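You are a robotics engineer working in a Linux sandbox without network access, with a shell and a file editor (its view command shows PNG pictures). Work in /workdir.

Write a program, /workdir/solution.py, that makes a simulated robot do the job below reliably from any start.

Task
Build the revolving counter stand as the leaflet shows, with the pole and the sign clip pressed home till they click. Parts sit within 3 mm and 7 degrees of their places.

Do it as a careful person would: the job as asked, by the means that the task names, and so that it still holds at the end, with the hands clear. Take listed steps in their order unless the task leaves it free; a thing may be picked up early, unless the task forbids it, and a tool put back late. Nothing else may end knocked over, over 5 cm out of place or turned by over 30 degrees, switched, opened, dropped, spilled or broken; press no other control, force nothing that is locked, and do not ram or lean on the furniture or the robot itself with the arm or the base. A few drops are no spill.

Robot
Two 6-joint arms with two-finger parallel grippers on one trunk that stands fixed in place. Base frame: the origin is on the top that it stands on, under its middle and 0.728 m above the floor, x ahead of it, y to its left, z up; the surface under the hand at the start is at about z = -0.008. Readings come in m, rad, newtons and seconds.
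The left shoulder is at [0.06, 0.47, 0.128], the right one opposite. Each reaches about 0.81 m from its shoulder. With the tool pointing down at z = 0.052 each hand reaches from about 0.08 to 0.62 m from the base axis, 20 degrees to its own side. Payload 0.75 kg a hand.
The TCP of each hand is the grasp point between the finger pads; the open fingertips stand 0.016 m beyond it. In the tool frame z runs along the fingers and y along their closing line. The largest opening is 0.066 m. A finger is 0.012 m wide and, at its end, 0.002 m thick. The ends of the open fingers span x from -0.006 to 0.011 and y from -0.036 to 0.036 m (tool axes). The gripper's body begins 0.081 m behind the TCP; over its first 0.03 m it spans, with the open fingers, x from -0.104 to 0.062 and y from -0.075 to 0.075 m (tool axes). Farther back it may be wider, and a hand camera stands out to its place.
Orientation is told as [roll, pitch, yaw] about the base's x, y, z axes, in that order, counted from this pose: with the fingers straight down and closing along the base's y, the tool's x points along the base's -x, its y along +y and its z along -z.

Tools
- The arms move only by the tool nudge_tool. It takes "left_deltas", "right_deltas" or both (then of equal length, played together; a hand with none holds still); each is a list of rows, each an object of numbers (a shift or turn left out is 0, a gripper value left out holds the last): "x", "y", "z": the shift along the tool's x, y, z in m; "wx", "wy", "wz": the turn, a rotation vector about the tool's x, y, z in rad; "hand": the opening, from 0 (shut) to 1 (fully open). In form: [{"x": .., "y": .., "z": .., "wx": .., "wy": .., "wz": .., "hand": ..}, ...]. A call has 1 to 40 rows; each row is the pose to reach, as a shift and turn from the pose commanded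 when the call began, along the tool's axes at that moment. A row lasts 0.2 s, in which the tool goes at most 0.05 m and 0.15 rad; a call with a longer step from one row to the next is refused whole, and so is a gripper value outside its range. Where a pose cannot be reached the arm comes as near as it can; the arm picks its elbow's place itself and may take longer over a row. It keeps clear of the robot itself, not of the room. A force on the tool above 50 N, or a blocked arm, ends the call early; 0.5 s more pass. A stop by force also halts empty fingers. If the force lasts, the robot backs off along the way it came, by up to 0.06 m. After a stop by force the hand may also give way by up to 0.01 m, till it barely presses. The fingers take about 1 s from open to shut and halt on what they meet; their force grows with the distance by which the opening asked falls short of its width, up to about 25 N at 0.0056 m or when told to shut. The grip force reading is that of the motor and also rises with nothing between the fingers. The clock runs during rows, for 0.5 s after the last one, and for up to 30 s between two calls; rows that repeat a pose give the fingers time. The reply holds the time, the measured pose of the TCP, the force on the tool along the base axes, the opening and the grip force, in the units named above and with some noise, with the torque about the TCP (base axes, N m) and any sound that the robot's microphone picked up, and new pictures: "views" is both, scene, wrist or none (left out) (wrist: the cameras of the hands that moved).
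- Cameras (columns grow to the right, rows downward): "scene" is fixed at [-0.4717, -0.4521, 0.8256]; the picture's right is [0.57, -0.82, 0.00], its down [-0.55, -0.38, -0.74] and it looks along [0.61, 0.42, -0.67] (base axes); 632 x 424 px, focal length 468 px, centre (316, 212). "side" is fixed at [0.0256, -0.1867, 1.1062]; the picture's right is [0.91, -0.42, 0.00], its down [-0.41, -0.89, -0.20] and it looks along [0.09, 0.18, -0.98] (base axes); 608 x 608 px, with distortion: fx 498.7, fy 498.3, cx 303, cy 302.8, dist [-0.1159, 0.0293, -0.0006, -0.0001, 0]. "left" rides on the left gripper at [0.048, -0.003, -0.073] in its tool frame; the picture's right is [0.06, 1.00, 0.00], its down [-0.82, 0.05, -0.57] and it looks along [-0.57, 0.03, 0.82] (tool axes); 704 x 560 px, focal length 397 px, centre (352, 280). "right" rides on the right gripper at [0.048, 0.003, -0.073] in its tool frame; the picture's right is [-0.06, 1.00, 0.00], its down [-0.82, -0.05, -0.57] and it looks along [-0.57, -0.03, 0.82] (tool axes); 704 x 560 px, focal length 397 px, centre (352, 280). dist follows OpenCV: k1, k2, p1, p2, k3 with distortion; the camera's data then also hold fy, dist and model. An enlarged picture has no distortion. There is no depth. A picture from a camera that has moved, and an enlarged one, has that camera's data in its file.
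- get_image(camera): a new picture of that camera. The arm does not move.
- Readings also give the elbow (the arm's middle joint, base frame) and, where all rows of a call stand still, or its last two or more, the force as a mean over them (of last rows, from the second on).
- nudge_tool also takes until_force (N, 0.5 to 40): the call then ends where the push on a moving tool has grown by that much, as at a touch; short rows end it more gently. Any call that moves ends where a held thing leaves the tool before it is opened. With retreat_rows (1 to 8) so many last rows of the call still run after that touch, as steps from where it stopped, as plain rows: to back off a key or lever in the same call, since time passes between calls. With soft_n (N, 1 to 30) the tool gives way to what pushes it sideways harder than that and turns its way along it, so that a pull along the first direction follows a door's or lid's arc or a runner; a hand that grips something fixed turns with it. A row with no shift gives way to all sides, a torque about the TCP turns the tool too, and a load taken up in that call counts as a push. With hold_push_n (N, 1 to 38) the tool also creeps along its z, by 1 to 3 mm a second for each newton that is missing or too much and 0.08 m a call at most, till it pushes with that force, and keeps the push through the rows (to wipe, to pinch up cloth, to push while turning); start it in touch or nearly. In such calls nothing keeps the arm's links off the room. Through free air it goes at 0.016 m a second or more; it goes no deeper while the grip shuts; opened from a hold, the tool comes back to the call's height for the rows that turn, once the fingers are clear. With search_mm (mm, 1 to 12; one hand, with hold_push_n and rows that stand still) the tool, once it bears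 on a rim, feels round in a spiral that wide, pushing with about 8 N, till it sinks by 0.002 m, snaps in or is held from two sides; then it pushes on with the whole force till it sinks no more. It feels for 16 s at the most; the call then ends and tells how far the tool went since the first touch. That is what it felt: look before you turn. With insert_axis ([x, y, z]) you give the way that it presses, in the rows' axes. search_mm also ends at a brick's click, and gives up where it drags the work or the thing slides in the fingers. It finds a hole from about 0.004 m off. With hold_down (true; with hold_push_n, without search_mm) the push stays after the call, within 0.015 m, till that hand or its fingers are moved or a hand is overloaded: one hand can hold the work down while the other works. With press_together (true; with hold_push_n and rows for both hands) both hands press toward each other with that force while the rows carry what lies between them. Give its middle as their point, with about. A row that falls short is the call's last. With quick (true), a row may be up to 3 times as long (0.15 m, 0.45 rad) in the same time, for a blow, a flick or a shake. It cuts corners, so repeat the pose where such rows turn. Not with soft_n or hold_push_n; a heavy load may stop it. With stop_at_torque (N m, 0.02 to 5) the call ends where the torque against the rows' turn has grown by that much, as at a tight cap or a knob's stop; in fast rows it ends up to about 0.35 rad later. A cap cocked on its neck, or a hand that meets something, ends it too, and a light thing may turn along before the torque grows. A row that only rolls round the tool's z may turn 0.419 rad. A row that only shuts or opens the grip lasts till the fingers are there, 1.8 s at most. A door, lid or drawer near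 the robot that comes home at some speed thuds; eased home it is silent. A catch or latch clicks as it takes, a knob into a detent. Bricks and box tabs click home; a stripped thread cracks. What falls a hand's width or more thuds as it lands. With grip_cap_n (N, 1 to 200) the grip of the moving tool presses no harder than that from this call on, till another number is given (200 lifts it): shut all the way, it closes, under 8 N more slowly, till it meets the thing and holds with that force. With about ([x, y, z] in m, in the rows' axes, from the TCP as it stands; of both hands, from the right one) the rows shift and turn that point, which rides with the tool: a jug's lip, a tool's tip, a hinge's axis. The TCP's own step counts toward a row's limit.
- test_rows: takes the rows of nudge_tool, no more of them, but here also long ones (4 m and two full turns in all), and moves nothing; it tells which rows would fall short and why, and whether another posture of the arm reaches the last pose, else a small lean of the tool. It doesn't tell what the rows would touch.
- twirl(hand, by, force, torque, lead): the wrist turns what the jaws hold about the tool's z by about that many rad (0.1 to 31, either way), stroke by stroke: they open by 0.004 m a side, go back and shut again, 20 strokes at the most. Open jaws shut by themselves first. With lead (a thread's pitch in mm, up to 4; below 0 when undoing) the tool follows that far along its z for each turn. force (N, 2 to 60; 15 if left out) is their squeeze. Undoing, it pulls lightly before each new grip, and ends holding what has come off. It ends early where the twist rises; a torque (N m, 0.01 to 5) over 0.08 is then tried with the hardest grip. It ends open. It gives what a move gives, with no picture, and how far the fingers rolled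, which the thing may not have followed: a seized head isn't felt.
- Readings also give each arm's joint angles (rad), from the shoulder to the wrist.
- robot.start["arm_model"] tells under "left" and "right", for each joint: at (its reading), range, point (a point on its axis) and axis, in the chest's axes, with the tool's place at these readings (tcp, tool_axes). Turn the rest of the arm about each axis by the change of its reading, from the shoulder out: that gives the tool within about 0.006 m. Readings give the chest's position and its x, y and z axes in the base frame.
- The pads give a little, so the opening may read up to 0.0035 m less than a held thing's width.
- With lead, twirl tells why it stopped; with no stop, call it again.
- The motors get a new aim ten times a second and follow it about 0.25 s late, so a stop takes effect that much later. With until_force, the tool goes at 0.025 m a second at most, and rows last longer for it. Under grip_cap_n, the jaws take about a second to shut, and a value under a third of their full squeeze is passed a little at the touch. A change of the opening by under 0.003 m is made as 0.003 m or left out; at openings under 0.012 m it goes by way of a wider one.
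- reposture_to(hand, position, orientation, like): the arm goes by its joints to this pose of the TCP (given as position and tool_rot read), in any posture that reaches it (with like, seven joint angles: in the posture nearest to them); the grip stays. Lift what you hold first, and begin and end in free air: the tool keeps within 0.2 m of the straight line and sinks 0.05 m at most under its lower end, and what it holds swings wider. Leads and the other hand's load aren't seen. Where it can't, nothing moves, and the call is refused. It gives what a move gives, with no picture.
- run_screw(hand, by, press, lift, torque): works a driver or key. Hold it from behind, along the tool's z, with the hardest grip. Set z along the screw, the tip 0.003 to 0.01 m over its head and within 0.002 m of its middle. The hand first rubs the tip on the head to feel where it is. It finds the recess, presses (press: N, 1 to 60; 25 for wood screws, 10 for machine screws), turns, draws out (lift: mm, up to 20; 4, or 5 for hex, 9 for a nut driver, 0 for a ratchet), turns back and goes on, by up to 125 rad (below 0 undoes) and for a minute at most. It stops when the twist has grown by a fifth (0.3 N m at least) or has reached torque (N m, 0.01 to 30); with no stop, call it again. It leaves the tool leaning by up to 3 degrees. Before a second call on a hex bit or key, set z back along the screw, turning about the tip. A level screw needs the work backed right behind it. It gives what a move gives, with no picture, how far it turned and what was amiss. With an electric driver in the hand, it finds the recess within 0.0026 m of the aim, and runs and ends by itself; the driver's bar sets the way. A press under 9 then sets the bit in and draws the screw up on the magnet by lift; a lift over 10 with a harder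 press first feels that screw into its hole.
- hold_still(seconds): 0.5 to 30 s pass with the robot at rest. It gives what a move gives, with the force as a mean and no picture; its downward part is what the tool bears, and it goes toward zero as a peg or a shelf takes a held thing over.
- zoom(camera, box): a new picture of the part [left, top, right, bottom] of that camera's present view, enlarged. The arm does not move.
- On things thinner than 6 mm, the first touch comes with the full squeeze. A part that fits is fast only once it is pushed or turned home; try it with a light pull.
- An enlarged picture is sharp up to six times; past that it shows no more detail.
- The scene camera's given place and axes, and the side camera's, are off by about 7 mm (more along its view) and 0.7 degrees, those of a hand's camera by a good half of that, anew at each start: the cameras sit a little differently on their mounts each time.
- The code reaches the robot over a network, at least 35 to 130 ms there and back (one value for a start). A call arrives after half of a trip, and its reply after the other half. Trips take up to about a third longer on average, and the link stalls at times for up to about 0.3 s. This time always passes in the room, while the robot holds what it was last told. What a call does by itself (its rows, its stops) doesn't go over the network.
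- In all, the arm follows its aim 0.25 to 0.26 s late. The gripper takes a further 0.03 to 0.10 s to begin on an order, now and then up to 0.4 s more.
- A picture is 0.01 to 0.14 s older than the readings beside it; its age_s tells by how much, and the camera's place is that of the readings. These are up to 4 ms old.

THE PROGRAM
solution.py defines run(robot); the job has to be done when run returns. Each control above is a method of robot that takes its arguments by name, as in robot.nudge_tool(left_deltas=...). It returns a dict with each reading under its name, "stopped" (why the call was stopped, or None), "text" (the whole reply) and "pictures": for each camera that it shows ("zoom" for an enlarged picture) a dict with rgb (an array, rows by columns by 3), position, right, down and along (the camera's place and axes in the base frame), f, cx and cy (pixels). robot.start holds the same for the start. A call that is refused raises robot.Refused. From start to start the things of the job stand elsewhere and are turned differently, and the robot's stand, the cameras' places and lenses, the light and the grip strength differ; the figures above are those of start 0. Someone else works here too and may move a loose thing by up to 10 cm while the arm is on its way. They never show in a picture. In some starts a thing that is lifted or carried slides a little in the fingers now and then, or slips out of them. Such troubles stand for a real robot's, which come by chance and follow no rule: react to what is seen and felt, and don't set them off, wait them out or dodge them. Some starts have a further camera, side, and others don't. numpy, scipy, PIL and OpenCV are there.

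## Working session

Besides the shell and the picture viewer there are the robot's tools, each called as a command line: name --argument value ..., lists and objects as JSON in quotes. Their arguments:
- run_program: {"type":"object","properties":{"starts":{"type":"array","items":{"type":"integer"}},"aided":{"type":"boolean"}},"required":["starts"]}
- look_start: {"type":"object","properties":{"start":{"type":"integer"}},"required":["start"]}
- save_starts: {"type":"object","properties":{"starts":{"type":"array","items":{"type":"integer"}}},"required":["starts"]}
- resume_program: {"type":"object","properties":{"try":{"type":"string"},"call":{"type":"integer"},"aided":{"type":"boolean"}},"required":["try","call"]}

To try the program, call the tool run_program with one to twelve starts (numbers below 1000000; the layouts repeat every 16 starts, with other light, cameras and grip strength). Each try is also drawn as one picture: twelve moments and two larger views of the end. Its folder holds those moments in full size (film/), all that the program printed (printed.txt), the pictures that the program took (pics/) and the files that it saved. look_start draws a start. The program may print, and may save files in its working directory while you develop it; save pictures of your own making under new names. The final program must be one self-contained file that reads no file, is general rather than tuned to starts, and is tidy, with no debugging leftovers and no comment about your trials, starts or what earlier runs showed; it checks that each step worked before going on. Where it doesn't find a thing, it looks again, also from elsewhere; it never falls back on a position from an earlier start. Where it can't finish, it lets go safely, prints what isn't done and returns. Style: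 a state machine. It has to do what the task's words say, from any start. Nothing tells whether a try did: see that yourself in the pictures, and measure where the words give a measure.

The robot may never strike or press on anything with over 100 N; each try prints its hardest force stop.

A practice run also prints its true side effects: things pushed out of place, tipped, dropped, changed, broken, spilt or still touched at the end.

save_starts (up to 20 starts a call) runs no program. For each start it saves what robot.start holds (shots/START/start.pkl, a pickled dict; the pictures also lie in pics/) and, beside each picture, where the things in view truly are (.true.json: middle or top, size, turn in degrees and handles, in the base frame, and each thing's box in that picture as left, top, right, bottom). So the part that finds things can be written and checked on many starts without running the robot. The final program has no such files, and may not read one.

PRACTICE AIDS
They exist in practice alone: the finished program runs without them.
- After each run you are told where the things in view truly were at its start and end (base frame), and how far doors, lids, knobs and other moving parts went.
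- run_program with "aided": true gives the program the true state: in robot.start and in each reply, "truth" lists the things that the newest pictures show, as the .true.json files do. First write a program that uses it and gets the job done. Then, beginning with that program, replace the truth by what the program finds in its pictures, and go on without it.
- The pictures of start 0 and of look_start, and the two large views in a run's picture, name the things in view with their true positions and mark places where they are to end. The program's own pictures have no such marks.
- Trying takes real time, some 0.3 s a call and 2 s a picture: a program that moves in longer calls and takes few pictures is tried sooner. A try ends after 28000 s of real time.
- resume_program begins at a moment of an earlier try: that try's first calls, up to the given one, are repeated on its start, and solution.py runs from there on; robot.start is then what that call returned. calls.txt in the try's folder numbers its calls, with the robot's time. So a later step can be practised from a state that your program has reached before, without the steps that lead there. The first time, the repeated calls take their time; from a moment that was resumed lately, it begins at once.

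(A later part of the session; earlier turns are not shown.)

```bash
cd /workdir/dev && cat src/s68_grips.py && sed -n 1,330p src/s70_job.py
```

```text
# ---------------------------------------------------------------- how each part is held and where it goes

FINGERTIP = np.array([3.4, 0, 16]) * MM

Grip = namedtuple("Grip", "pose pivot width opening cost")
Hold = namedtuple("Hold", "point bite width gap azimuth tilts cost roll", defaults=(0, 0))
Hold.__doc__ = """A family of grips; lengths in millimetres at nominal size, angles in degrees.

point, bite: the point of the part that is gripped, and how far the fingertips reach past it
width, gap: the width that is gripped, and the room that the open fingers leave on each side
azimuth, tilts, roll: the fingers' lean in the part's frame, best tilt first, and its turn about the part's x
"""


class Method:
    """How a part is handled; lengths in millimetres at nominal size, angles in degrees.

    holds: the ways to grip it
    hover: where the hand first looks at the part from, as a shift in the tool's axes
    base, seat: the kind that takes the part, and the part's place on it
    tip, travel: the point that goes in first, and its way from the mouth to the seat
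    shift, turn: how exactly the part has to be lined up over the mouth, in its own axes
    probe: the steps in which the mouth is felt for
    play: how far the part may lie from its seat once it is let go, as a shift and a turn
    """

    def __init__(self, holds, base, seat, travel, shift, turn, probe, play, hover=(0, 0, -45), tip=(0, 0, 0),
                 clicks=False):
        self.hover, self.seat, self.tip, self.probe = np.array([hover, seat, tip, (*probe, 0)]) * MM
        self.holds, self.base, self.travel, self.clicks = holds, base, travel * MM, clicks
        self.shift, self.turn, self.play = np.array(shift), np.array(turn), spread(*play)

    def grips(self, scale):
        """Each grip, up to the part's symmetry, with the tool's pose in the part's frame."""
        for hold in self.holds:
            pivot, width = FINGERTIP - EZ * hold.bite * MM, hold.width * MM * scale
            for rank, tilt in enumerate(hold.tilts):
                axes = rot(EX * hold.roll * DEG) @ tool_axes(hold.azimuth * DEG, tilt * DEG)
                yield Grip(frame(axes, np.array(hold.point) * MM * scale - axes @ pivot), pivot, width,
                           min(width + 2 * hold.gap * MM, FULL_OPENING), hold.cost + 0.5 * rank)


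METHODS = {
    POLE: Method([Hold((0, 0, SHOULDER + 11), bite=6, width=14, gap=20, azimuth=0, tilts=(3, 10, 18, 26))],
                 base=FOOT, seat=(0, 0, BOSS_TOP - SPIGOT), travel=SPIGOT, hover=(45, 0, -35), clicks=True,
                 shift=(0.7, 0.7, 2), turn=(0.8, 0.8, 10), probe=(1.8, 1.8), play=((0.3, 0.3, 0.7), (0.3, 0.3, 0))),
    RING: Method([Hold((0, 0, 8), bite=4.5, width=32, gap=9, azimuth=0, tilts=(22, 12, 32, 2, 40, -10, -22))],
                 base=POLE, seat=(0, 0, SHOULDER), travel=POLE_TOP - SHOULDER,
                 shift=(0.8, 0.8, 2), turn=(1, 1, 10), probe=(1.5, 1.5), play=((0.3, 0.3, 1), (0.7, 0.7, 0))),
    HUB: Method([Hold((-21.5, 0, 16), bite=6, width=20.8, gap=8, azimuth=0, tilts=(22, 14, 30, 6, 38, -4, -14, -24))],
                base=POLE, seat=(0, 0, SHOULDER + RING_HEIGHT), travel=POLE_TOP - SHOULDER - RING_HEIGHT,
                hover=(0, 0, -50),
                shift=(0.8, 0.8, 2), turn=(0.7, 0.7, 5), probe=(1.5, 1.5), play=((0.3, 0.3, 1), (0.7, 0.7, 3))),
    HOOK: Method([Hold((0.5, 0, 10), bite=5, width=18, gap=7, azimuth=180, tilts=(32, 40, 48, 24, 55))],
                 base=HUB, seat=(POCKET, 0, HUB_HEIGHT), travel=TANG, tip=(0, 0, -TANG),
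                 shift=(0.5, 0.5, 1.2), turn=(1, 1, 1.2), probe=(0.8, 0.8), play=((0.3, 0.3, 1), (1.5, 1.5, 1))),
    CLIP: Method([Hold((0, 0, 31), bite=5, width=11, gap=9, azimuth=0, tilts=(40, 48, 32, 55, 24, 60, 12, 0, -15)),
                  Hold((0, 0, 29), bite=5, width=44, gap=9, azimuth=90, tilts=(25, 40, 10, 52, -10), cost=8)],
                 base=POLE, seat=(0, 0, POLE_TOP - CLIP_BORE), travel=CLIP_BORE, clicks=True,
                 shift=(0.8, 0.8, 2), turn=(0.8, 0.8, 2), probe=(1.6, 1.6), play=((0.3, 0.3, 1), (0.7, 0.7, 2))),
    CARD: Method([Hold((-40, 0, 35), bite=8, width=2.5, gap=12, azimuth=0, tilts=(55, 48, 62, 40, 30))],
                 base=CLIP, seat=(0, 0, SLOT_FLOOR), travel=CLIP_TOP - SLOT_FLOOR,
                 shift=(0.6, 0.35, 1.2), turn=(1, 1, 0.6), probe=(0, 0.7), play=((2, 0.3, 1), (2, 0.7, 0.7))),
}
RIGHT_HANDED = (HOOK, CLIP, CARD)


def symmetries(kind):
    period = kind.period or 15 * DEG
    return np.arange(0, 2 * np.pi - 0.01, period)


# ---------------------------------------------------------------- the job

COUNTS = {FOOT: 1, BLOCK: 1, RING: 1, HUB: 1, HOOK: 4, CLIP: 1, CARD: 1}
STEPS = (POLE, RING, HUB, HOOK, HOOK, HOOK, HOOK, CLIP, CARD)
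OVERVIEWS = ((0.21, 75, 0, -14), (0.27, 80, 0, 0), (0.29, 55, -55, 0), (0.30, 60, 85, 0), (0.33, 75, 0, 16))
FURTHER_VIEWS = ((0.23, 95, 0, -24), (0.23, 45, 0, -24), (0.34, 90, -40, -8), (0.36, 62, 0, -14), (0.26, 30, 40, -5),
                 (0.36, 75, 60, -10), (0.40, 72, -70, 0))
ROUGH = gauge(np.eye(3), 1.2, 1.5)
PATIENCE = 10
DETOUR = 9.0


def cheapest(options):
    return min(options, key=lambda option: option[0])


class Job:
    """The state machine: each state is a method that does one thing, checks it and returns the next state."""

    def __init__(self, robot):
        self.link = Link(robot)
        self.scene, self.random = Scene(self.link), np.random.default_rng(2)
        self.fitted, self.views, self.tried, self.setbacks, self.searches = [], [], [], 0, 0
        self.arm = self.part = self.method = self.grip = self.base = self.berth = None
        self.origin = self.clear = self.offset = self.cameras = self.unchecked = None

    def run(self):
        state = self.rise
        while state:
            try:
                state = state()
            except (Setback, np.linalg.LinAlgError) as setback:
                print("Setback:", setback)
                self.setbacks += 1
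                state = (self.recover if self.setbacks < PATIENCE else
                         self.give_up if self.setbacks < PATIENCE + 3 else None)
        undone = [kind.name for kind in STEPS[len(self.fitted):]]
        print("Not fitted: " + ", ".join(undone) if undone else "The stand is built.")

    @property
    def scale(self):
        return self.scene.belief.scale

    # moving about

    def go(self, arm, tool, opening=None):
        space = self.scene.space(arm, max(arm.opening, opening or 0))
        arm.travel(space.route(arm.posture, arm.reach([tool])[0], self.random), opening)

    def overview(self, arm, radius, bearing, swing, tilt):
        """A tool pose high over the table; the angles count in degrees toward the robot's middle."""
        inward = -np.sign(arm.chain.shoulder[1]) * DEG
        position = arm.chain.shoulder * [1, 1, 0] + radius * flat(bearing * inward) + EZ * (UNSEEN_HEIGHT + 0.055)
        return frame(tool_axes((bearing + swing) * inward, tilt * DEG), position)

    def park(self, arm):
        tool = self.overview(arm, 0.2, 50, 0, 0)
        if np.abs(gap(tool, arm.pose) * [4, 4, 4, 1, 1, 1]).max() > 0.15:
            self.go(arm, tool, None if arm.held else FULL_OPENING)

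    def hovering(self, tool):
        """Where the hand looks from before it goes to a grip, and where it withdraws to."""
        return shifted(tool, tool[:3, :3] @ self.method.hover + EZ * 0.012)

    # planning

    def awkwardness(self, arm, space, poses, margin=0.0):
        """A cost of going through tool poses; endless where one is out of reach or too near to something."""
        postures = arm.chain.solve_path(poses)
        slack = arm.chain.slack(postures, arm.terms[0])
        clearance = space.clearance(postures).min() - margin if slack > 0.02 else -1
        if clearance < 0:
            return np.inf
        return 0.3 * (postures[0][3] ** 2 + postures[0][5] ** 2) + 0.25 / slack + 0.01 / (clearance + 0.003)

    def grips(self, arm):
        """All grips on the part, cheapest first, with what it costs to put it in so or else to set it down between."""
        options = []
        for grip in self.method.grips(self.scale):
            placing = min(self.choose_seat(arm, inv(grip.pose), grip.opening)[0], DETOUR)
            for turn in symmetries(self.part.kind):
                pose = upright((0, 0, 0), turn) @ grip.pose
                failures = sum(np.allclose(pose[:3, :3], other.pose[:3, :3], atol=0.1) for other in self.tried)
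                options.append((grip.cost + failures + placing, grip._replace(pose=pose)))
        return sorted(options, key=lambda option: option[0])

    def choose_grip(self, arm, grips, pose):
        """The cost and the least awkward of the grips on the part at a pose."""
        skip, best = self.part.lineage() + (self.fitted if self.part.parent is self.base else []), (np.inf, None)
        for cost, grip in grips:
            if cost < best[0]:
                tool, space = pose @ grip.pose, self.scene.space(arm, grip.opening, skip, 0.015)
                cost += self.awkwardness(arm, space, [self.hovering(tool), tool], -0.0015 * self.setbacks)
                best = cheapest([best, (cost, grip)])
        return best

    def choose_spot(self):
        """The cost and the berth of a free spot on the table from which the held part can be gripped anew."""
        scene, arm, part = self.scene, self.arm, self.part
        space, spots = scene.space(arm, self.grip.opening, sink=0.025), []
        for _, (lie, wobble) in product(range(500), RESTS[part.kind][part.kind in HOLDERS:]):
            x, y, yaw = self.random.uniform([0.02, -0.3, -np.pi], [0.34, 0.3, np.pi])
            pose = scene.table.pose @ upright((x, y, 0), yaw) @ frame(lie[:3, :3], lie[:3, 3] * self.scale)
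            tool = pose @ inv(part.local)
            cost = self.awkwardness(arm, space, [shifted(tool, EZ * 0.04), tool, self.hovering(tool)], 0.01)
            if cost < np.inf:
                spots.append((cost, pose, wobble))
        grips = [(each, self.grips(each)) for each in scene.arms]
        return cheapest([(cost + min(self.choose_grip(*choice, pose)[0] for choice in grips),
                          scene.resting(pose, part.kind, wobble)) for cost, pose, wobble in spots[:60]] + [(np.inf, None)])

    def facing(self, arm):
        """The heading from the stand to an arm."""
        return heading(arm.chain.shoulder - self.base.pose[:3, 3])

    def hooks(self):
        return [thing for thing in self.fitted if thing.kind is HOOK]

    def free_pockets(self):
        taken = [heading(hook.local[:3, 0]) for hook in self.hooks()]
        return [turn for turn in symmetries(HUB) if all(abs(wrap(turn - other)) > 0.7 for other in taken)]

    def hub_turn(self):
        """The least turn of the hub that makes a free pocket face the arm; forward where that is as good."""
        yaw = heading(self.base.pose[:3, 0])
        return min((wrap(self.facing(self.arm) - yaw - turn) for turn in self.free_pockets()),
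                   key=lambda angle: abs(angle - 0.5))

    def choose_seat(self, arm, local, opening):
        """The cost and berth of the best seat for the part, held so; hub and clip are lined up for what follows."""
        scene, kind, base = self.scene, self.part.kind, self.base.pose
        yaw = heading(base[:3, 0])
        if kind is HOOK:
            turns = self.free_pockets()
        elif kind is HUB:
            turns = symmetries(kind) + self.facing(scene.arms[1]) - yaw
        elif kind is CLIP:
            turns = symmetries(HUB) + heading(scene.of(HUB)[0].pose[:3, 0]) - yaw
        else:
            turns = symmetries(kind)
        space, options = scene.space(arm, opening, self.base.lineage() + self.fitted + [self.part]), []
        slack = self.method.play / 9 + spread(0, (0, 0, 3 if kind is HUB else 0))
        for turn in turns:
            seat = upright((0, 0, 0), turn) @ upright(self.method.seat * self.scale)
            tool = base @ seat @ inv(local)
            path = [shifted(tool, EZ * (self.travel() + 0.03)), tool, self.hovering(tool)]
            options.append((self.awkwardness(arm, space, path), Berth(self.base, seat, self.method.play, slack)))
        return cheapest(options)

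    def pushing(self, hook, tilt):
        """Tool poses in which the shut fingers come down behind a fitted hook, push the hub round by it and rise."""
        angle, start, radius = self.hub_turn(), heading(hook.pose[:3, 0]), 0.075 * self.scale
        behind, axes = np.sign(angle) / radius, tool_axes(self.facing(self.arm) + np.pi, tilt)
        bearings = np.linspace(start - 0.024 * behind, start + angle - 0.01 * behind, 3 + int(abs(angle) / 0.11))
        path = [(bearings[0], 0.06)] + [(bearing, 0) for bearing in bearings]
        path += [(bearings[-1] - 0.008 * behind, back) for back in (0.003, 0.02, 0.04, 0.06)]
        centre = apply(self.base.pose, EZ * HUB_HEIGHT * MM * self.scale) - axes @ FINGERTIP
        return [frame(axes, centre + radius * flat(bearing) - back * axes[:, 2]) for bearing, back in path]

    def stand_by(self):
        """Bring the free hand to where its camera sees the held part and its seat from the side."""
        arm, target = self.scene.other(self.arm), self.mouth() + EZ * 0.015
        coming = self.arm.reach([self.aim(0)[0], self.hovering(self.aim(0)[0])], self.arm.posture)
        space, options = self.scene.space(arm, FULL_OPENING, coming=coming), []
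        for bearing in np.arange(0, 360, 12) * DEG:
            aside = abs(flat(bearing) @ self.arm.pose[:3, 1])
            for slope, distance in product(np.array([20, 35, 50]) * DEG, (0.21, 0.26, 0.32) if aside > 0.55 else ()):
                axes = tool_axes(bearing, 65 * DEG - slope)
                eye = target - distance * (flat(bearing) * np.cos(slope) - EZ * np.sin(slope))
                tool = frame(axes, eye - axes @ arm.camera.local[:3, 3])
                options.append((self.awkwardness(arm, space, [tool], 0.03) + 8 * distance + slope - 2 * aside, tool))
        cost, tool = cheapest(options)
        self.cameras = [self.arm.camera]
        if cost < np.inf:
            self.go(arm, tool, FULL_OPENING)
            self.cameras.append(arm.camera)

    # the held part and its seat

    def tip(self):
        """Where the part's leading point is."""
        return apply(self.part.pose, self.method.tip * self.scale)

    def travel(self):
        return self.method.travel * self.scale

    def place(self):
        """The pose in which the part is to be let go."""
        return self.berth.parent.pose @ self.berth.local

    def mouth(self):
        """Where the part's leading point enters its base."""
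        return apply(self.place(), self.method.tip * self.scale + EZ * self.travel())

    def height(self):
        """How high the part's leading point stands over its place."""
        return (self.tip() - apply(self.place(), self.method.tip * self.scale)) @ self.berth.parent.pose[:3, 2]

    def aim(self, height):
        """The tool pose that holds the part so high over its place, the part's tip on the tool, and the tolerances."""
        place = shifted(self.place(), self.berth.parent.pose[:3, 2] * height)
        return (place @ upright(self.offset) @ inv(self.part.local),
                apply(self.part.local, self.method.tip * self.scale),
                gauge(place[:3, :3], self.method.shift, self.method.turn))

    def hold(self):
        """Take the part to ride with the tool, squared and centred by the fingers."""
        arm, part, pivot = self.arm, self.part, self.grip.pivot
        local = inv(arm.pose) @ part.pose
        normal = local[:3, :3] @ self.grip.pose[:3, 1]
        if part.kind.period == 0:
            normal = unit(EY - local[:3, 2] * local[1, 2])
        local = frame(turn_onto(normal, EY), pivot) @ shifted(local, -pivot)
        local[1, 3] -= apply(local @ self.grip.pose, pivot)[1]
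        lever, free = local[:3, 3] - pivot, np.diag([1, 0, 1, 0, 1, 0])
        doubt = free @ carried_spread(self.scene.belief.doubt(part, arm), -lever) @ free
        part.attach(arm, local, carried_spread(doubt + spread((0.7, 0.2, 0.7), (0.4, 0.6, 0.5)), lever),
                    carried_spread(spread((1, 0.1, 1), (0.3, 2, 0.3)), lever))
        arm.held = part

    def sight_part(self, views):
        """Look for the held part, also as it would lie had it slid or turned between the fingers."""
        part, pivot = self.part, self.grip.pivot
        if part.kind is CARD and len(views) == 1:
            return self.scene.sight(views, part, stirs=(0,), least=0.4)
        around = [rot(EY * k * np.pi / 3) @ EZ for k in range(6)]
        slides = ([part.local[:3, 2] * slide for slide in range(14, -72, -14)] if part.kind is POLE else
                  [np.zeros(3)] + [way * slide for slide in ((15, 30) if part.kind is CARD else (15,)) for way in around])
        poses = [frame(rot(EY * turn * DEG), pivot + slide * MM) @ shifted(part.local, -pivot)
                 for slide, turn in product(slides, (0,) if part.kind is POLE else (0, 24, -24, 48, -48))]
        return self.scene.sight(views, part, elsewhere=poses)

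    def holding(self):
        return self.arm.opening > 0.25 * self.grip.width

    def mind_part(self):
        name, camera = self.part.kind.name, self.arm.camera
        if not self.holding():
            raise Setback(f"the {name} has left the fingers")
        if not self.sight_part([(camera, camera.picture())]):
            raise Setback(f"the {name} is not seen in the hand")

    def close_ups(self):
        return [(camera, camera.picture(self.mouth())) for camera in self.cameras]

    def sight_stand(self, views, stirs=(0, 1, 3)):
        """Sight what of the stand is near the mouth, from the top down; tells whether any of it was seen."""
        near = [thing for thing in self.fitted[::-1] if thing.kind is not HOOK
                and np.linalg.norm(apply(thing.pose, thing.kind.mark) - self.mouth()) < 0.09]
        seen = False
        for thing in near if self.base in near else near + [self.base]:
            seen |= self.scene.sight(views, thing, (0,) if seen else stirs, 0.5 if thing is self.base else 0.65)
        return seen

    def watch(self):
        """Look at the held part and at its base together, with each camera that stands by."""
        part, base = self.part, self.base
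        part.loosen(0.1)
        for node in base.lineage():
            node.loosen(0.15)
        views = self.close_ups()
        if not (self.sight_stand(views)
                or self.sight_stand([(camera, camera.picture()) for camera in self.cameras], (1, 3, 8))):
            base.lineage()[-1].lost = True
            raise Setback(f"the {base.kind.name} is not where it was")
        if not (self.holding() and self.sight_part(views)):
            self.mind_part()

    def descend(self, height):
        """Lower the part in small steps that press lightly at most; tells whether it got down to the height."""
        stalls = 0
        while self.height() > height and stalls < 3:
            before = self.height()
            self.arm.nudge(*self.aim(max(before - 0.004, height - 0.0015)), push=2.5 * stalls, free=False)
            stalls = stalls + 1 if before - self.height() < 0.0012 else 0
        return self.height() <= height

    def look_at_part(self):
        """Look at the part from near by, before it is gripped."""
        part = self.part
        if part not in self.scene.look(self.arm.camera, part.lineage()[::-1]):
            part.lost = True
            raise Setback(f"the {part.kind.name} is not where it was")

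    # the states: looking over the table

    def rise(self):
        for arm in self.scene.arms:
            raised = arm.posture
            while arm.chain.pose(raised)[2, 3] < UNSEEN_HEIGHT + 0.055:
                raised[1] -= 0.02
            arm.travel([raised])
        self.views = [(arm, view) for arm in self.scene.arms[::-1] for view in OVERVIEWS]
        return self.scan

    def scan(self):
        scene = self.scene
        arm, view = self.views.pop(0)
        self.park(scene.other(arm))
        self.go(arm, self.overview(arm, *view), FULL_OPENING)
        scene.take_stock(arm.camera, COUNTS)
        if scene.leaflet and not self.missing():
            self.views = []
        return self.choose

    def missing(self):
        """The kind of thing that the next step needs and that is not found, if any."""
        kind = STEPS[len(self.fitted)]
        if not self.scene.of(FOOT):
            return FOOT
        return None if any(thing not in self.fitted for thing in self.scene.of(kind)) else kind

    def find(self):
        scene, kind = self.scene, self.missing()
        self.searches += 1
        if self.searches > PATIENCE:
            print(f"The {kind.name} is not to be found.")
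            return self.give_up
        arms = scene.arms[::-1] if kind in RIGHT_HANDED else scene.arms
        self.views = [(arm, view) for views in (OVERVIEWS, FURTHER_VIEWS) for arm in arms if not arm.held
                      for view in views]
        return self.scan

    def choose(self):
        scene = self.scene
        if self.unchecked:
            return self.check
        if len(self.fitted) == len(STEPS) or self.setbacks >= PATIENCE:
```

```bash
cd /workdir/dev && sed -n 326,560p src/s70_job.py
```

```text
    def choose(self):
        scene = self.scene
        if self.unchecked:
            return self.check
        if len(self.fitted) == len(STEPS) or self.setbacks >= PATIENCE:
            return self.finish
        if self.views:
            return self.scan
        if not scene.leaflet:
            scene.place_leaflet()
        if self.missing():
            return self.find
        if self.arm and self.arm.held:
            self.park(scene.other(self.arm))
            return self.carry
        kind = STEPS[len(self.fitted)]
        self.method, self.base = METHODS[kind], scene.of(METHODS[kind].base)[0]
        self.part = max((thing for thing in scene.of(kind) if thing not in self.fitted),
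                        key=lambda each: (each.parent is self.base, each.pose[1, 3]))
        options = []
        for arm in scene.arms[::-1] if kind in RIGHT_HANDED else scene.arms:
            if not options or options[0][0] > DETOUR:
                self.park(scene.other(arm))
                options.append((*self.choose_grip(arm, self.grips(arm), self.part.pose), arm))
        cost, grip, arm = cheapest(options)
        if cost == np.inf:
            raise Setback(f"the {kind.name} is out of reach")
        self.arm, self.grip = arm, grip
        self.park(scene.other(arm))
        askew = self.hooks() and kind is HOOK and abs(self.hub_turn()) > (10 if cost > DETOUR else 30) * DEG
        return self.turn_hub if askew and self.part.parent is not self.base else self.approach

    # the states: fitting one part

    def turn_hub(self):
        """Push a fitted hook round with the shut fingers, till a free pocket faces the arm."""
        scene, arm, hub = self.scene, self.arm, self.base
        space = scene.space(arm, 0.0, self.hooks())
        _, hook, tilt = cheapest([(self.awkwardness(arm, space, self.pushing(hook, tilt)) + 2 * tilt, hook, tilt)
                                  for hook, tilt in product(self.hooks(), np.array([20, 32, 42, 52]) * DEG)])
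        self.go(arm, self.pushing(hook, tilt)[0], 0.0)
        scene.look(arm.camera, [hub] + self.hooks())
        angle, path = self.hub_turn(), self.pushing(hook, tilt)
        arm.glide(path[1])
        for stretch in (path[2:-4], path[-4:]):
            arm.follow(arm.reach(stretch, arm.posture))
        hub.local = stepped(hub.local, np.r_[0, 0, 0, EZ * angle])
        hub.loosen(2)
        views = [(arm.camera, arm.camera.picture())]
        turns = [stepped(hub.local, np.r_[0, 0, 0, EZ * turn * DEG]) for turn in (20, -20, 40, -40)]
        if not (scene.sight(views, hub, elsewhere=turns) and scene.sight(views, hook)):
            raise Setback("the hub has not turned as it should")
        return self.choose

    def approach(self):
        self.tried.append(self.grip)
        self.go(self.arm, self.hovering(self.part.pose @ self.grip.pose), self.grip.opening)
        self.look_at_part()
        return self.grasp

    def grasp(self):
        arm, part = self.arm, self.part
        tool = part.pose @ self.grip.pose
        arm.glide(shifted(tool, tool[:3, :3] @ unit(self.method.hover) * 0.018))
        self.look_at_part()
        tool = part.pose @ self.grip.pose
        arm.glide(tool, 0.007)
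        arm.settle(tool, FINGERTIP, ROUGH, 5)
        arm.fingers(0.0)
        if abs(arm.opening + 0.001 - self.grip.width) > min(0.003, 0.45 * self.grip.width):
            raise Setback(f"the fingers missed the {part.kind.name}")
        if part.parent is self.base:
            self.clear = self.mouth()[2] + 0.02
        else:
            self.clear, self.berth = self.tip()[2] + 0.05, None
            self.origin = Berth(part.parent, part.local, 4 * part.slack, part.slack)
        self.hold()
        self.link.clicked = False
        return self.lift

    def lift(self):
        """Draw the part straight up till it is clear of what it stood in."""
        for _ in range(4):
            rise = self.clear - self.tip()[2]
            if rise < 0.008:
                return self.choose
            self.arm.glide(shifted(self.arm.pose, EZ * rise), 0.008)
            self.mind_part()
        raise Setback(f"the {self.part.kind.name} does not come free")

    def carry(self):
        arm = self.arm
        cost, berth = self.choose_seat(arm, self.part.local, self.grip.opening)
        if cost > DETOUR and self.part.kind in (RING, HUB, CLIP):
            return self.change_grip
        if cost == np.inf:
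            raise Setback(f"the place of the {self.part.kind.name} is out of reach")
        self.berth, self.offset = berth, np.zeros(3)
        self.go(arm, self.aim(self.travel() + 0.028)[0])
        self.clear = self.mouth()[2] + 0.025
        self.mind_part()
        self.stand_by()
        self.watch()
        arm.glide(self.aim(self.travel() + 0.008)[0], 0.007)
        return self.enter

    def change_grip(self):
        cost, self.berth = self.choose_spot()
        if cost == np.inf:
            raise Setback(f"there is no room to set the {self.part.kind.name} down")
        return self.set_down

    def set_down(self):
        self.offset, self.clear = np.zeros(3), self.place()[2, 3] + 0.05
        self.go(self.arm, self.aim(0.04)[0])
        self.sight_part([(self.arm.camera, self.arm.camera.picture())])
        self.arm.settle(*self.aim(0.035))
        self.descend(-0.012)
        return self.release

    def enter(self):
        """Put the part's tip into the mouth; where it meets the rim, try a little aside, in a widening spiral."""
        arm, mouth = self.arm, self.travel()
        self.link.clicked = False
        for attempt in range(10):
            self.watch()
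            self.offset = self.method.probe * np.sqrt(max(attempt - 1, 0)) * flat(1.6 + 2.4 * attempt + self.setbacks)
            arm.settle(*self.aim(mouth + 0.003))
            if self.descend(mouth - min(0.01, 0.5 * mouth)):
                return self.lower
            arm.nudge(*self.aim(mouth + 0.005))
        raise Setback(f"the {self.part.kind.name} does not go in")

    def lower(self):
        while self.height() > 0.025:
            before = self.height()
            self.arm.glide(self.aim(before - 0.014)[0], 0.005, free=False)
            if before - self.height() < 0.007:
                break
        self.descend(-0.003 if self.method.clicks else 0.0012)
        if self.link.clicked and self.method.clicks:
            return self.release
        self.mind_part()
        if self.height() > (0.01 if self.method.clicks else 0.004):
            raise Setback(f"the {self.part.kind.name} is stuck on its way")
        return self.press if self.method.clicks else self.release

    def press(self):
        """Press ever harder till the part clicks."""
        for push in (8, 14, 20, 26, 32, 38, 44, 50):
            try:
                self.arm.nudge(*self.aim(self.height() - 0.002), push=push, free=False)
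            except Setback as stop:
                print("While pressing,", stop)
            if self.link.clicked:
                return self.release
        raise Setback(f"the {self.part.kind.name} does not click")

    def release(self):
        arm, part = self.arm, self.part
        arm.send([arm.motors + arm.lag(arm.motors, np.zeros(6))])
        arm.fingers(self.grip.opening)
        part.attach(*self.berth)
        arm.held, self.unchecked = None, part.parent is self.base
        for node in part.lineage()[1:]:
            node.loosen(0.5)
        arm.glide(self.hovering(arm.pose))
        return self.choose

    def check(self):
        """See that the part sits in its place; a part that is not is gripped anew by the states that follow."""
        scene, part, name = self.scene, self.part, self.part.kind.name
        seat = self.berth.local
        higher = [shifted(seat, EZ * height) for height in np.arange(0.004, self.travel() + 0.003, 0.004)]
        views, self.unchecked = self.close_ups(), False
        self.sight_stand(views)
        seen = scene.sight(views, part, elsewhere=higher)
        if not (self.method.clicks and self.link.clicked):
            part.lost = not seen
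            if not seen:
                raise Setback(f"the {name} is not seen in its place")
            if self.method.clicks:
                raise Setback(f"the {name} has not clicked")
            if np.abs(gap(part.local, seat)[:3]).max() > 0.0017 + 0.0003 * self.setbacks:
                raise Setback(f"the {name} does not sit right")
        self.fitted.append(part)
        self.tried, self.setbacks = [], 0
        return self.choose

    # the states: setbacks and the end

    def recover(self):
        """Find out what has become of the part, and get the hand clear."""
        scene, arm, part = self.scene, self.arm, self.part
        if not arm or self.views:
            return self.choose if self.views or scene.paper else self.rise
        if arm.held:
            if self.method.clicks and self.link.clicked:
                return self.release
            if self.holding():
                part.loosen(2)
                return self.lift
            if self.berth and np.linalg.norm((self.tip() - self.mouth())[:2]) < 0.012:
                return self.release
            where, arm.held = part.pose[:3, 3], None
            part.attach(*self.origin)
            part.lost = np.linalg.norm((part.pose[:3, 3] - where)[:2]) > 0.03
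        if scene.space(arm, arm.opening).clearance(arm.posture) < 0.012 or arm.pose[2, 3] < 0.05:
            arm.fingers(max(arm.opening, self.grip.opening))
            arm.glide(self.hovering(arm.pose))
        return self.choose

    def give_up(self):
        """Put a held part back where it came from."""
        self.setbacks = max(self.setbacks, PATIENCE)
        if self.arm and self.arm.held:
            self.arm.glide(shifted(self.arm.pose, EZ * max(self.clear - self.tip()[2], 0)))
            self.berth = self.origin
            return self.set_down
        return self.finish

    def finish(self):
        for arm in self.scene.arms:
            self.park(arm)


def run(robot):
    Job(robot).run()
```

```bash
cd /workdir/dev && cat src/s65_scene.py; cat plan.py
```

```text
# ---------------------------------------------------------------- the scene: looking, finding, obstacles

ORIGIN = np.eye(4)
MAST = [bar((0.005, 0, 0.05), (-0.22, 0, 0.8), 0.027), lump(ORIGIN, (0, 0, 0.06), (0.02, 0.02, 0.03), 0.018),
        lump(ORIGIN, (0, 0, 0.01), (0.025, 0.025, 0.012), 0.028), lump(ORIGIN, (0, 0, 0.04), (0.01, 0.01, 0), 0.04)]
ARM_BASE = (((-0.05, 0, -0.13), (0.16, 0.105, 0.004), 0.002), ((-0.04, 0, -0.105), (0.08, 0.04, 0.012), 0.028),
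            ((0, 0, -0.104), (0.035, 0.035, 0.02), 0.072), ((0, 0, -0.02), (0, 0, 0), 0.048))
UNSEEN_HEIGHT = 0.285
LEAFLET_WIDTH, LEAFLET_LENGTH, LEAFLET_LEAN = 0.42, 0.297, 26 * DEG


def rest(height, lean=0.0, wobble=(0.1, 0.1)):
    """A way to rest: the pose over the table, and by how many degrees it may lean about the two level axes."""
    return frame(rot(EY * lean * DEG), EZ * height * MM), wobble


RESTS = {FOOT: [rest(0)], BLOCK: [rest(0)], RING: [rest(0)], HUB: [rest(0)], CLIP: [rest(0)],
         HOOK: [rest(25, 3, (0.7, 1))], CARD: [rest(5, 0, (2.5, 0.2))]}
HOLDERS = {HOOK: ((-19, -24, -25), (19, 24, -0.5)), CARD: ((-64, -14, -5), (64, 14, 12))}


class Scene:
    """The arms, the cameras and the things, as far as they are known."""

    def __init__(self, link):
        self.belief = Belief()
        self.arms = [Arm(link, side, self.belief) for side in ("left", "right")]
        self.table = Node(self.belief, None, None, upright((0, 0, -0.005)), spread((0, 0, 6), 0))
        self.things, self.holders, self.leaflet, self.paper = [], {}, [], []
        for arm in self.arms:
            self.sight_fingers(arm, arm.camera.lens)

    def known(self):
        return [thing for thing in self.things if not any(node.lost for node in thing.lineage())]

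    def of(self, kind):
        return [thing for thing in self.known() if thing.kind is kind]

    def other(self, arm):
        return self.arms[arm is self.arms[0]]

    # obstacles

    def space(self, arm, opening, skip=(), sink=0.0, coming=()):
        """What the arm and its load must keep clear of, with coming postures of the other arm; sink lowers the table."""
        obstacles, scale = MAST + self.leaflet, self.belief.scale
        for each in self.arms:
            obstacles += [lump(upright(each.chain.shoulder), *part) for part in ARM_BASE]
        other = self.other(arm)
        for posture in (other.posture, *coming):
            (_, elbow, wrist, _), tool = other.chain.links(posture), other.chain.pose(posture)
            obstacles += [bar(other.chain.shoulder, elbow, 0.05), bar(elbow, wrist, 0.045),
                          lump(tool, (0, 0, -0.16), (0, 0, 0.04), 0.045),
                          lump(tool, (-0.021, 0, -0.105), (0.07, 0.06, 0.012), 0.016),
                          lump(tool, (0, 0, -0.036), (0.008, other.opening / 2 + 0.012, 0.04), 0.014)]
        for thing in self.things:
            if thing not in skip and thing.parent is not arm and not thing.lost:
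                obstacles += [lump(thing.pose, centre * scale, half * scale, radius)
                              for centre, half, radius in thing.kind.bulk]
        for owner, pose in self.holders.items():
            if owner not in skip:
                low, high = np.array(HOLDERS[owner.kind]) * MM * scale
                obstacles.append(lump(pose, (low + high) / 2, (high - low) / 2, 0.0))
        balls = hand_balls(opening)
        if arm.held and arm.held not in skip:
            balls = np.vstack([balls, load_balls(arm.held.kind, arm.held.local, scale)])
        return Space(arm.chain, balls, obstacles, self.table.pose[2, 3] - sink if self.leaflet else UNSEEN_HEIGHT)

    def hands(self, camera):
        """The grippers as solids in the camera's frame."""
        return [solid for arm in self.arms
                for solid in moved_solids(finger_shape(arm.opening).screens, inv(camera.pose) @ arm.pose)]

    def screens(self, camera, pose, kind, thing=None):
        """The solids that may hide a thing at this pose in the camera's frame."""
        scale, back, solids = self.belief.scale, inv(camera.pose), self.hands(camera)
        spot = apply(pose, kind.mark * scale)
        for other in self.known():
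            centre = apply(back @ other.pose, other.kind.mark * scale)
            nearest = spot * np.clip(centre @ spot / (spot @ spot), 0, 1)
            if other is not thing and np.linalg.norm(centre - nearest) < 0.6 * (kind.size + other.kind.size):
                solids += [(normals, offsets + 0.7 * MM)
                           for normals, offsets in moved_solids(other.kind.shape.solids, back @ other.pose, scale)]
        holders = [(back @ place, *HOLDERS[owner.kind]) for owner, place in self.holders.items()]
        if thing is None and kind in HOLDERS and (camera.pose @ pose)[2, 2] > 0.9:
            holders.append((pose, *HOLDERS[kind]))
        for place, low, high in holders:
            holder = Shape()
            holder.block(low, high)
            solids += moved_solids(holder.solids, place, scale)
        return solids

    # looking at what is known

    def sight_fingers(self, arm, view):
        guess, slope = self.belief.expected(arm, arm.camera, 1.0)
        cov = slope @ self.belief.cov @ slope.T + spread(0.3, 0.1)
        fit = locate(view, finger_shape(arm.opening), guess, 1.0, cov)
        if fit.share > 0.6:
            self.belief.update(arm, arm.camera, fit)

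    def absorb(self, camera, view, thing, least):
        """Fit a thing in one picture and learn from a fit that is good enough; returns its merit and if it was."""
        belief = self.belief
        guess, slope = belief.expected(thing, camera, belief.scale)
        fit = locate(view, thing.kind.shape, guess, belief.scale, slope @ belief.cov @ slope.T + spread(0.3, 0.2),
                     self.screens(camera, guess, thing.kind, thing))
        if fit.count < 20:
            return None, False
        surprise = belief.surprise(thing, camera, fit)
        good = fit.share > least and surprise < 4.5
        if good:
            belief.update(thing, camera, fit)
        return fit.share - min(0.025 * max(surprise - 2, 0) ** 2, 0.3), good

    def sight(self, views, thing, stirs=(0, 1, 3), least=0.5, elsewhere=()):
        """Fit a thing in pictures of one moment, given with their cameras; tells whether it was seen.

        It is also tried as stirred by so many times its slack, and at other poses on its parent. These count only
        where they fit clearly better, taking all the pictures together.
        """
        belief, start, trials = self.belief, self.belief.save(), []
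        for local, stir in [(None, stir) for stir in stirs] + [(local, 4) for local in elsewhere]:
            if local is not None and max(trial[0] for trial in trials) > 0.68:
                break
            belief.restore(start)
            if local is None:
                for node in thing.lineage():
                    node.loosen(stir)
                for camera, _ in views if thing.parent not in self.arms else ():
                    camera.parent.loosen(1.5 * min(stir, 3))
            else:
                thing.local = local
                thing.loosen(stir)
            merits, goods = zip(*(self.absorb(camera, view, thing, least) for camera, view in views))
            shown = [merit for merit in merits if merit is not None]
            handicap = 0.025 * min(stir, 4) + 0.025 * (local is not None)
            trials.append(((sum(shown) + least * merits.count(None)) / len(views) - handicap,
                           any(goods) and max(shown) - handicap > least, belief.save()))
            if any(goods) and min(shown) > 0.78:
                break
        _, seen, state = max(trials, key=lambda trial: trial[0])
        belief.restore(state if seen else start)
        self.note_holders()
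        return seen

    def note_holders(self):
        for owner in self.known():
            if owner.kind in HOLDERS and owner.parent is self.table and owner.local[2, 2] > 0.9:
                self.holders[owner] = upright(owner.pose[:3, 3], heading(owner.pose[:3, 0]))

    def look(self, camera, things, **options):
        """Take one picture of the things; returns those that were seen in it."""
        views = [(camera, camera.picture())]
        return [thing for thing in things if self.sight(views, thing, **options)]

    # finding what is not known

    def patches(self, camera, view):
        """Maps of the picture: what lies open on the table near the hand, bare table, and the fit of each paint."""
        pixels = np.stack(np.meshgrid(*(np.arange(2, size, 4) for size in view.size)), -1)
        rays, eye = view.ray(pixels).reshape(-1, 3), camera.pose
        rays *= np.minimum((self.table.pose[2, 3] - eye[2, 3]) / np.minimum(rays @ eye[2, :3], -1e-6), 2)[:, None]
        spots = apply(eye, rays)
        clear = ~hidden(rays, np.zeros(3), self.hands(camera))
        near = clear & (spots[:, 0] > -0.14) & (np.linalg.norm(rays, axis=1) < 0.62)
        middle = clear & (np.abs(spots[:, 0] - 0.16) < 0.18) & (np.abs(spots[:, 1]) < 0.36)
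        clear, near, middle = (cv2.resize(mask.reshape(pixels.shape[:2]).astype(np.uint8), tuple(view.size),
                                          interpolation=cv2.INTER_NEAREST) > 0 for mask in (clear, near, middle))
        level = np.log(view.smooth + 8)
        hue = level[..., [0, 2]] - level[..., 1:2]
        green = middle & (hue.max(2) < 0.03) & (np.abs(hue.mean(2) + 0.22) < 0.16) & (level[..., 1] > 4.2)
        hue -= np.median(hue[green], 0) if green.any() else -0.2
        bare = (np.linalg.norm(hue, axis=2) < 0.07) & clear
        sums = cv2.GaussianBlur(np.dstack([level[::4, ::4, 1], np.ones(bare[::4, ::4].shape)]) * bare[::4, ::4, None],
                                (0, 0), 9)
        shine = level[..., 1] - cv2.resize((sums[..., 0] + 5e-4) / (sums[..., 1] + 1e-4), tuple(view.size))
        paints = colour_fit(view.smooth)
        grey = ramp(hue.mean(2), 0.04, 0.1) * ramp(-np.abs(hue - 0.18).max(2), -0.3, -0.22)
        paints[..., WHITE] = grey * ramp(shine + hue.mean(2), 0.1, 0.35)
        paints[..., DARK] = grey * ramp(-shine, 0.05, 0.45)
        paints[..., PLAIN] = grey * ramp(shine, -0.5, -0.2)
        return clear, near, bare, paints

    def guesses(self, eye, view, kind, pixels):
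        """The poses, best first, in which the kind's edges fit a patch of its colour."""
        scale, ranked = self.belief.scale, []
        ray = eye[:3, :3] @ view.ray(pixels.mean(0))
        shrink = maps = None
        for lie, wobble in RESTS[kind]:
            period = kind.period if abs(lie[2, 2]) > 0.9 else 2 * np.pi
            for yaw in np.arange(0, period + 1e-6, 12 * DEG if kind.size > 0.08 else 18 * DEG):
                pose = upright(self.table.pose[:3, 3], yaw) @ frame(lie[:3, :3], lie[:3, 3] * scale)
                mark = apply(pose, kind.mark * scale)
                depth = (mark[2] - eye[2, 3]) / min(ray[2], -1e-6)
                span = kind.size * scale / depth * view.focal
                if not 0.25 * span < np.ptp(pixels, axis=0).max() < 2.2 * span:
                    continue
                pose = shifted(pose, eye[:3, 3] + ray * depth - mark)
                trace = Trace(view, kind.shape, inv(eye) @ pose, scale)
                if len(trace.index) < 20:
                    continue
                if maps is None:
                    shrink = max(1.0, span / 36)
                    maps = edge_maps(view, shrink)
                shifts = np.stack(np.meshgrid(np.arange(-7, 8), np.arange(-7, 8)), -1).reshape(-1, 1, 2) * shrink
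                chosen = np.unique(np.linspace(0, len(trace.index) - 1, 100).astype(int))
                scores = overlay_score(trace, chosen, trace.pixels[chosen] + shifts, maps, shrink)
                moved = eye[:3, :3] @ view.ray(pixels.mean(0) + shifts[np.argmax(scores), 0])
                pose = shifted(pose, moved * depth * ray[2] / moved[2] - ray * depth)
                ranked.append((scores.max(), pose, wobble))
        return sorted(ranked, key=lambda entry: -entry[0])

    def overlap(self, view, kind, fit, patch, bare):
        """How much of a patch the fitted shape spans, times how little bare table shows where the shape should be."""
        outline = Trace(view, kind.shape, fit.pose, fit.scale).pixels
        hull = cv2.convexHull(outline.round().astype(np.int32))
        span = cv2.polylines(cv2.fillConvexPoly(np.zeros(patch.shape, np.uint8), hull, 1), [hull], True, 1, 5) > 0
        pixels = np.argwhere(span)[::1 + span.sum() // 2000, ::-1]
        inside = pixels[hidden(view.ray(pixels), np.zeros(3), moved_solids(kind.shape.solids, fit.pose, fit.scale))]
        return span[patch].mean() * (1 - bare[inside[:, 1], inside[:, 0]].sum() / (len(inside) + 1))

    def detect(self, camera, view, maps, kind):
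        """Look for things of a kind that rest on the table; returns (fit, pose, wobble), best first."""
        eye, found = camera.pose, []
        clear, near, bare, paints = maps
        brink = cv2.erode(np.uint8(clear), np.ones((5, 5), np.uint8), borderValue=0) == 0
        for strictness in (0.3, 0.7):
            mask = np.uint8((paints[..., kind.paint] > strictness) & clear)
            _, labels, stats, _ = cv2.connectedComponentsWithStats(mask)
            for label in 1 + np.flatnonzero(stats[1:, 4] > 60):
                patch = labels == label
                if near[patch].mean() < 0.9 or brink[patch].mean() > 0.01:
                    continue
                if any(entry[1][patch].mean() > 0.5 for entry in found):
                    continue
                for score, pose, wobble in self.guesses(eye, view, kind, np.argwhere(patch)[:, ::-1])[:2]:
                    if score < 0.25 or self.crowded(pose, kind):
                        continue
                    guess = inv(eye) @ pose
                    cov = turned_spread(spread(40 * kind.size, (3, 3, 6)), eye[:3, :3].T)
                    cov[:3, :3] += np.outer(guess[:3, 3], guess[:3, 3]) * (self.belief.cov[0, 0] + 0.02 ** 2)
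                    fit = locate(view, kind.shape, guess, self.belief.scale, cov, self.screens(camera, guess, kind))
                    if fit.share > (0.8 if kind is HOOK else 0.7) and fit.count > 0.55 * fit.unhidden:
                        merit = fit.share * self.overlap(view, kind, fit, patch, bare)
                        if merit > 0.55:
                            found.append((merit, patch, fit, pose, wobble))
        return [entry[2:] for entry in sorted(found, key=lambda entry: -entry[0])]

    def resting(self, pose, kind, wobble):
        """The berth of a thing that rests on the table at about this pose."""
        turns = kind.period > 0 or abs(pose[2, 2]) < 0.9
        lift = 3 if kind is BLOCK else 1.5 if max(wobble) > 0.1 else 0.15
        axes = rot(EZ * heading(pose[:3, 0]))
        return Berth(self.table, inv(self.table.pose) @ pose,
                     turned_spread(spread((50, 50, lift), (*wobble, 10 * turns)), axes),
                     turned_spread(spread((2, 2, 0.1 * lift), (wobble[0] / 3, wobble[1] / 3, 3 * turns)), axes))

    def crowded(self, pose, kind):
        offsets = [apply(thing.pose, thing.kind.mark) - apply(pose, kind.mark) for thing in self.known()]
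        return any(np.linalg.norm(offset * [1, 1, 0.4]) < 0.028 for offset in offsets)

    def admit(self, camera, kind, fit, berth):
        """Take a find for a thing that was lost, or else for a new one."""
        thing = next((each for each in self.things if each.kind is kind and each.lost), None)
        if not thing:
            thing = Node(self.belief, kind, *berth)
            self.things.append(thing)
        thing.attach(*berth)
        thing.lost = self.belief.surprise(thing, camera, fit) > 4.5
        if not thing.lost:
            self.belief.update(thing, camera, fit)
            self.note_holders()

    def take_stock(self, camera, counts):
        """Sight all that is known in a wide picture, and add what is still missing of the counts per kind."""
        view = camera.picture()
        for thing in sorted(self.known(), key=lambda each: -each.kind.size):
            if thing.parent is self.table and np.linalg.norm(gap(thing.pose, camera.pose)[:3]) < 0.58:
                self.sight([(camera, view)], thing, (0.5,), 0.6)
        maps = self.patches(camera, view)
        for kind, count in counts.items():
            for fit, pose, wobble in self.detect(camera, view, maps, kind) if len(self.of(kind)) < count else []:
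                if len(self.of(kind)) < count and not self.crowded(pose, kind):
                    self.admit(camera, kind, fit, self.resting(pose, kind, wobble))
        if self.of(BLOCK) and not any(thing.kind is POLE for thing in self.things):
            self.things.append(Node(self.belief, POLE, self.of(BLOCK)[0], upright(EZ * 5 * MM),
                                    spread((1, 1, 3), (0.7, 0.7, 0)), spread(0.5, (0.3, 0.3, 0))))
        if not self.leaflet:
            clear, _, bare, paints = maps
            self.paper.append((view, inv(camera.pose), clear * (paints[..., PLAIN] - bare)))

    def place_leaflet(self):
        """Find the leaning board of the leaflet: paper just inside its edges, bare table just outside."""
        along, up = np.linspace(-0.47, 0.47, 16), np.linspace(0.05, 0.6, 6)
        rim = np.array([(u, 0, 0, 1) for u in along] + [(s / 2, v, -s, 0) for s in (-1, 1) for v in up])
        random = np.random.default_rng(3)
        tries = random.uniform([0.2, -0.55, -0.7, 1], [0.6, 0.2, 0.7, 1], (12000, 4))
        for band in (0.025, 0.018, 0.012, 0.008, 0.005):
            scores = np.zeros(len(tries))
            for side in (1, -1):
                across = rim[:, 0] * LEAFLET_WIDTH * tries[:, 3:] + side * band * rim[:, 2]
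                rise = rim[:, 1] * LEAFLET_LENGTH + side * band * rim[:, 3]
                back = np.where(rise > 0, rise * np.sin(LEAFLET_LEAN), rise)
                cos, sin = np.cos(tries[:, 2:3]), np.sin(tries[:, 2:3])
                height = self.table.pose[2, 3] + np.maximum(rise, 0) * np.cos(LEAFLET_LEAN)
                points = np.stack(np.broadcast_arrays(tries[:, :1] + back * cos - across * sin,
                                                      tries[:, 1:2] + back * sin + across * cos, height), -1)
                for view, camera, paper in self.paper:
                    pixels = view.project(apply(camera, points))
                    columns, rows = np.moveaxis(np.clip(pixels, 0, view.size - 1).astype(int), -1, 0)
                    scores += side * np.sum(paper[rows, columns] * view.holds(pixels), 1)
            best = tries[np.argsort(-scores)[:40]]
            tries = np.repeat(best, 60, 0) + random.standard_normal((2400, 4)) * band * [0.5, 1, 3, 2]
            tries[:, 3] = np.clip(tries[:, 3], 0.9, 1.1)
        x, y, yaw, size = best[:10].mean(0)
        board = upright((x, y, self.table.pose[2, 3]), yaw) @ frame(rot(EY * LEAFLET_LEAN))
        half = np.array([0.1, LEAFLET_WIDTH * size / 2 + 0.01, LEAFLET_LENGTH * size / 2 + 0.005])
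        self.leaflet = [lump(board, half * [1, 0, 1], half, 0.004)]
"""plan.py [jitter] : dry-run the planner on the true layouts"""
import pickle,json,glob,sys,time,numpy as np
np.set_printoptions(precision=2,suppress=True,linewidth=200)
exec(open('final.py').read())
def truth(n):
    T={}
    for f in glob.glob(f'/workdir/shots/{n}/**/*.true.json',recursive=True):
        for e in json.load(open(f))['things']: T[(e['name'],tuple(e['centre']))]=e
    return list(T.values())
def teleport(self,corners,opening=None,**k):
    self.motors=np.array(corners[-1]); self.opening=self.opening if opening is None else opening
Arm.travel=teleport
Scene.sight_fingers=lambda *a:None
def world(n,rng,jit):
    class R: start=pickle.load(open(f'/workdir/shots/{n}/start.pkl','rb'))
    job=Job(R); sc=job.scene; T=truth(n); g=lambda name:[e for e in T if e['name']==name]
    s=sc.belief.scale=g('stand pole')[0]['size'][2]/0.25 if not jit else rng.uniform(.92,1.075)
    d=np.r_[rng.uniform(-1,1,2)*jit,0]; z=g('cast stand foot')[0]['foot_top_z'][0]+rng.uniform(-1,1)*jit*0.7; sc.table.local[2,3]=z
    def add(kind,e,dx=0):
        lie,w=RESTS[kind][0]; yaw=e['yaw']*DEG
        pose=upright(np.r_[e['centre'][:2],z]+d-flat(yaw)*dx*s,yaw)@frame(lie[:3,:3],lie[:3,3]*s)
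        t=Node(sc.belief,kind,*sc.resting(pose,kind,w)); sc.things.append(t)
        if kind in HOLDERS: sc.holders[t]=upright(t.pose[:3,3],yaw)
        return t
    add(FOOT,g('cast stand foot')[0]); b=add(BLOCK,g('stand pole')[0]); add(RING,g('bearing ring')[0]); add(HUB,g('hook hub')[0])
    for e in g('display hook'): add(HOOK,e,0.0423)
    add(CLIP,g('sign clip')[0]); add(CARD,g('sign card')[0])
    sc.things.append(Node(sc.belief,POLE,b,upright(EZ*5*MM),spread(1,1)))
    e=g('leaflet')[0]; nrm=flat(e['yaw']*DEG+np.pi/2); t=e['centre']-nrm*e['size'][1]/2+d; size=e['size'][0]/LEAFLET_WIDTH
    board=upright((t[0],t[1],z),heading(nrm))@frame(rot(EY*LEAFLET_LEAN)); half=np.array([0.1,LEAFLET_WIDTH*size/2+0.01,LEAFLET_LENGTH*size/2+0.005])
    sc.leaflet=[lump(board,half*[1,0,1],half,0.004)]
    for a in sc.arms: a.motors=a.reach([job.overview(a,0.2,50,0,0)])[0]
    return job
def tilt_of(grip): return round(float(np.degrees(np.arccos(-grip[2,2]))))
def dry(job):
    out=[]
    while len(job.fitted)<9:
        st=job.choose()
        if st==job.turn_hub:
            space=job.scene.space(job.arm,0.0,job.hooks())
            c,h,t=cheapest([(job.awkwardness(job.arm,space,job.pushing(h,t))+2*t,h,t) for h,t in product(job.hooks(),np.array([20,32,42,52])*DEG)])
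            if len(job.hooks())==1 or c==np.inf: out.append('turn%d%s'%(round(t/DEG),'!!' if c==np.inf else ''))
            job.go(job.arm,job.pushing(h,t)[0],0.0)
            job.base.local=stepped(job.base.local,np.r_[0,0,0,EZ*job.hub_turn()]); continue
        arm,part=job.arm,job.part; c=job.choose_grip(arm)[0]
        job.go(arm,job.hovering(part.pose@job.grip),job.opening()); neg=arm.motors[4]<0
        arm.motors=arm.reach([part.pose@job.grip],arm.motors)[0]; arm.opening=job.method.width; job.hold()
        arm.motors=arm.reach([shifted(arm.pose,EZ*k*0.01) for k in range(1,6)],arm.motors)[-1]
        (cost,job.seat),job.offset=job.choose_seat(arm,part.local),np.zeros(3)
        out.append('%s:%s%d%s(%.0f)'%(part.kind.name.split()[-1][:2],arm.side[0],tilt_of(job.grip),'-' if neg else '',c))
        job.go(arm,job.aim(job.travel()+0.028)[0]); job.stand_by()
        if len(job.cameras)<2: out[-1]+='NOWIT'
        arm.motors=arm.reach([job.aim(0)[0]],arm.motors)[0]; arm.held=None; arm.opening=job.opening()
        part.attach(job.base,job.seat,job.method.play); job.fitted.append(part)
        o=job.scene.other(arm); cl=job.scene.space(o,FULL_OPENING).clearance(o.motors)
        arm.motors=arm.reach([job.hovering(arm.pose)],arm.motors)[0]; cl=min(cl,job.scene.space(o,FULL_OPENING).clearance(o.motors))
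        if cl<0.02: out[-1]+='CLOSE%.0f'%(cl*1e3)
        yield out
if __name__=='__main__':
    jit=float(sys.argv[1]) if len(sys.argv)>1 else 0
    for n in (map(int,sys.argv[3:]) if sys.argv[3:] else range(16)):
        job=world(n,np.random.default_rng(n+100*int(sys.argv[2]) if len(sys.argv)>2 else n),jit); out=[]; t0=time.time()
        try:
            for out in dry(job): pass
            msg=''
        except Setback as e: msg='SETBACK '+str(e)+' '+job.part.kind.name
        print(n,' '.join(out),msg,'%.0fs'%(time.time()-t0),flush=True)
```

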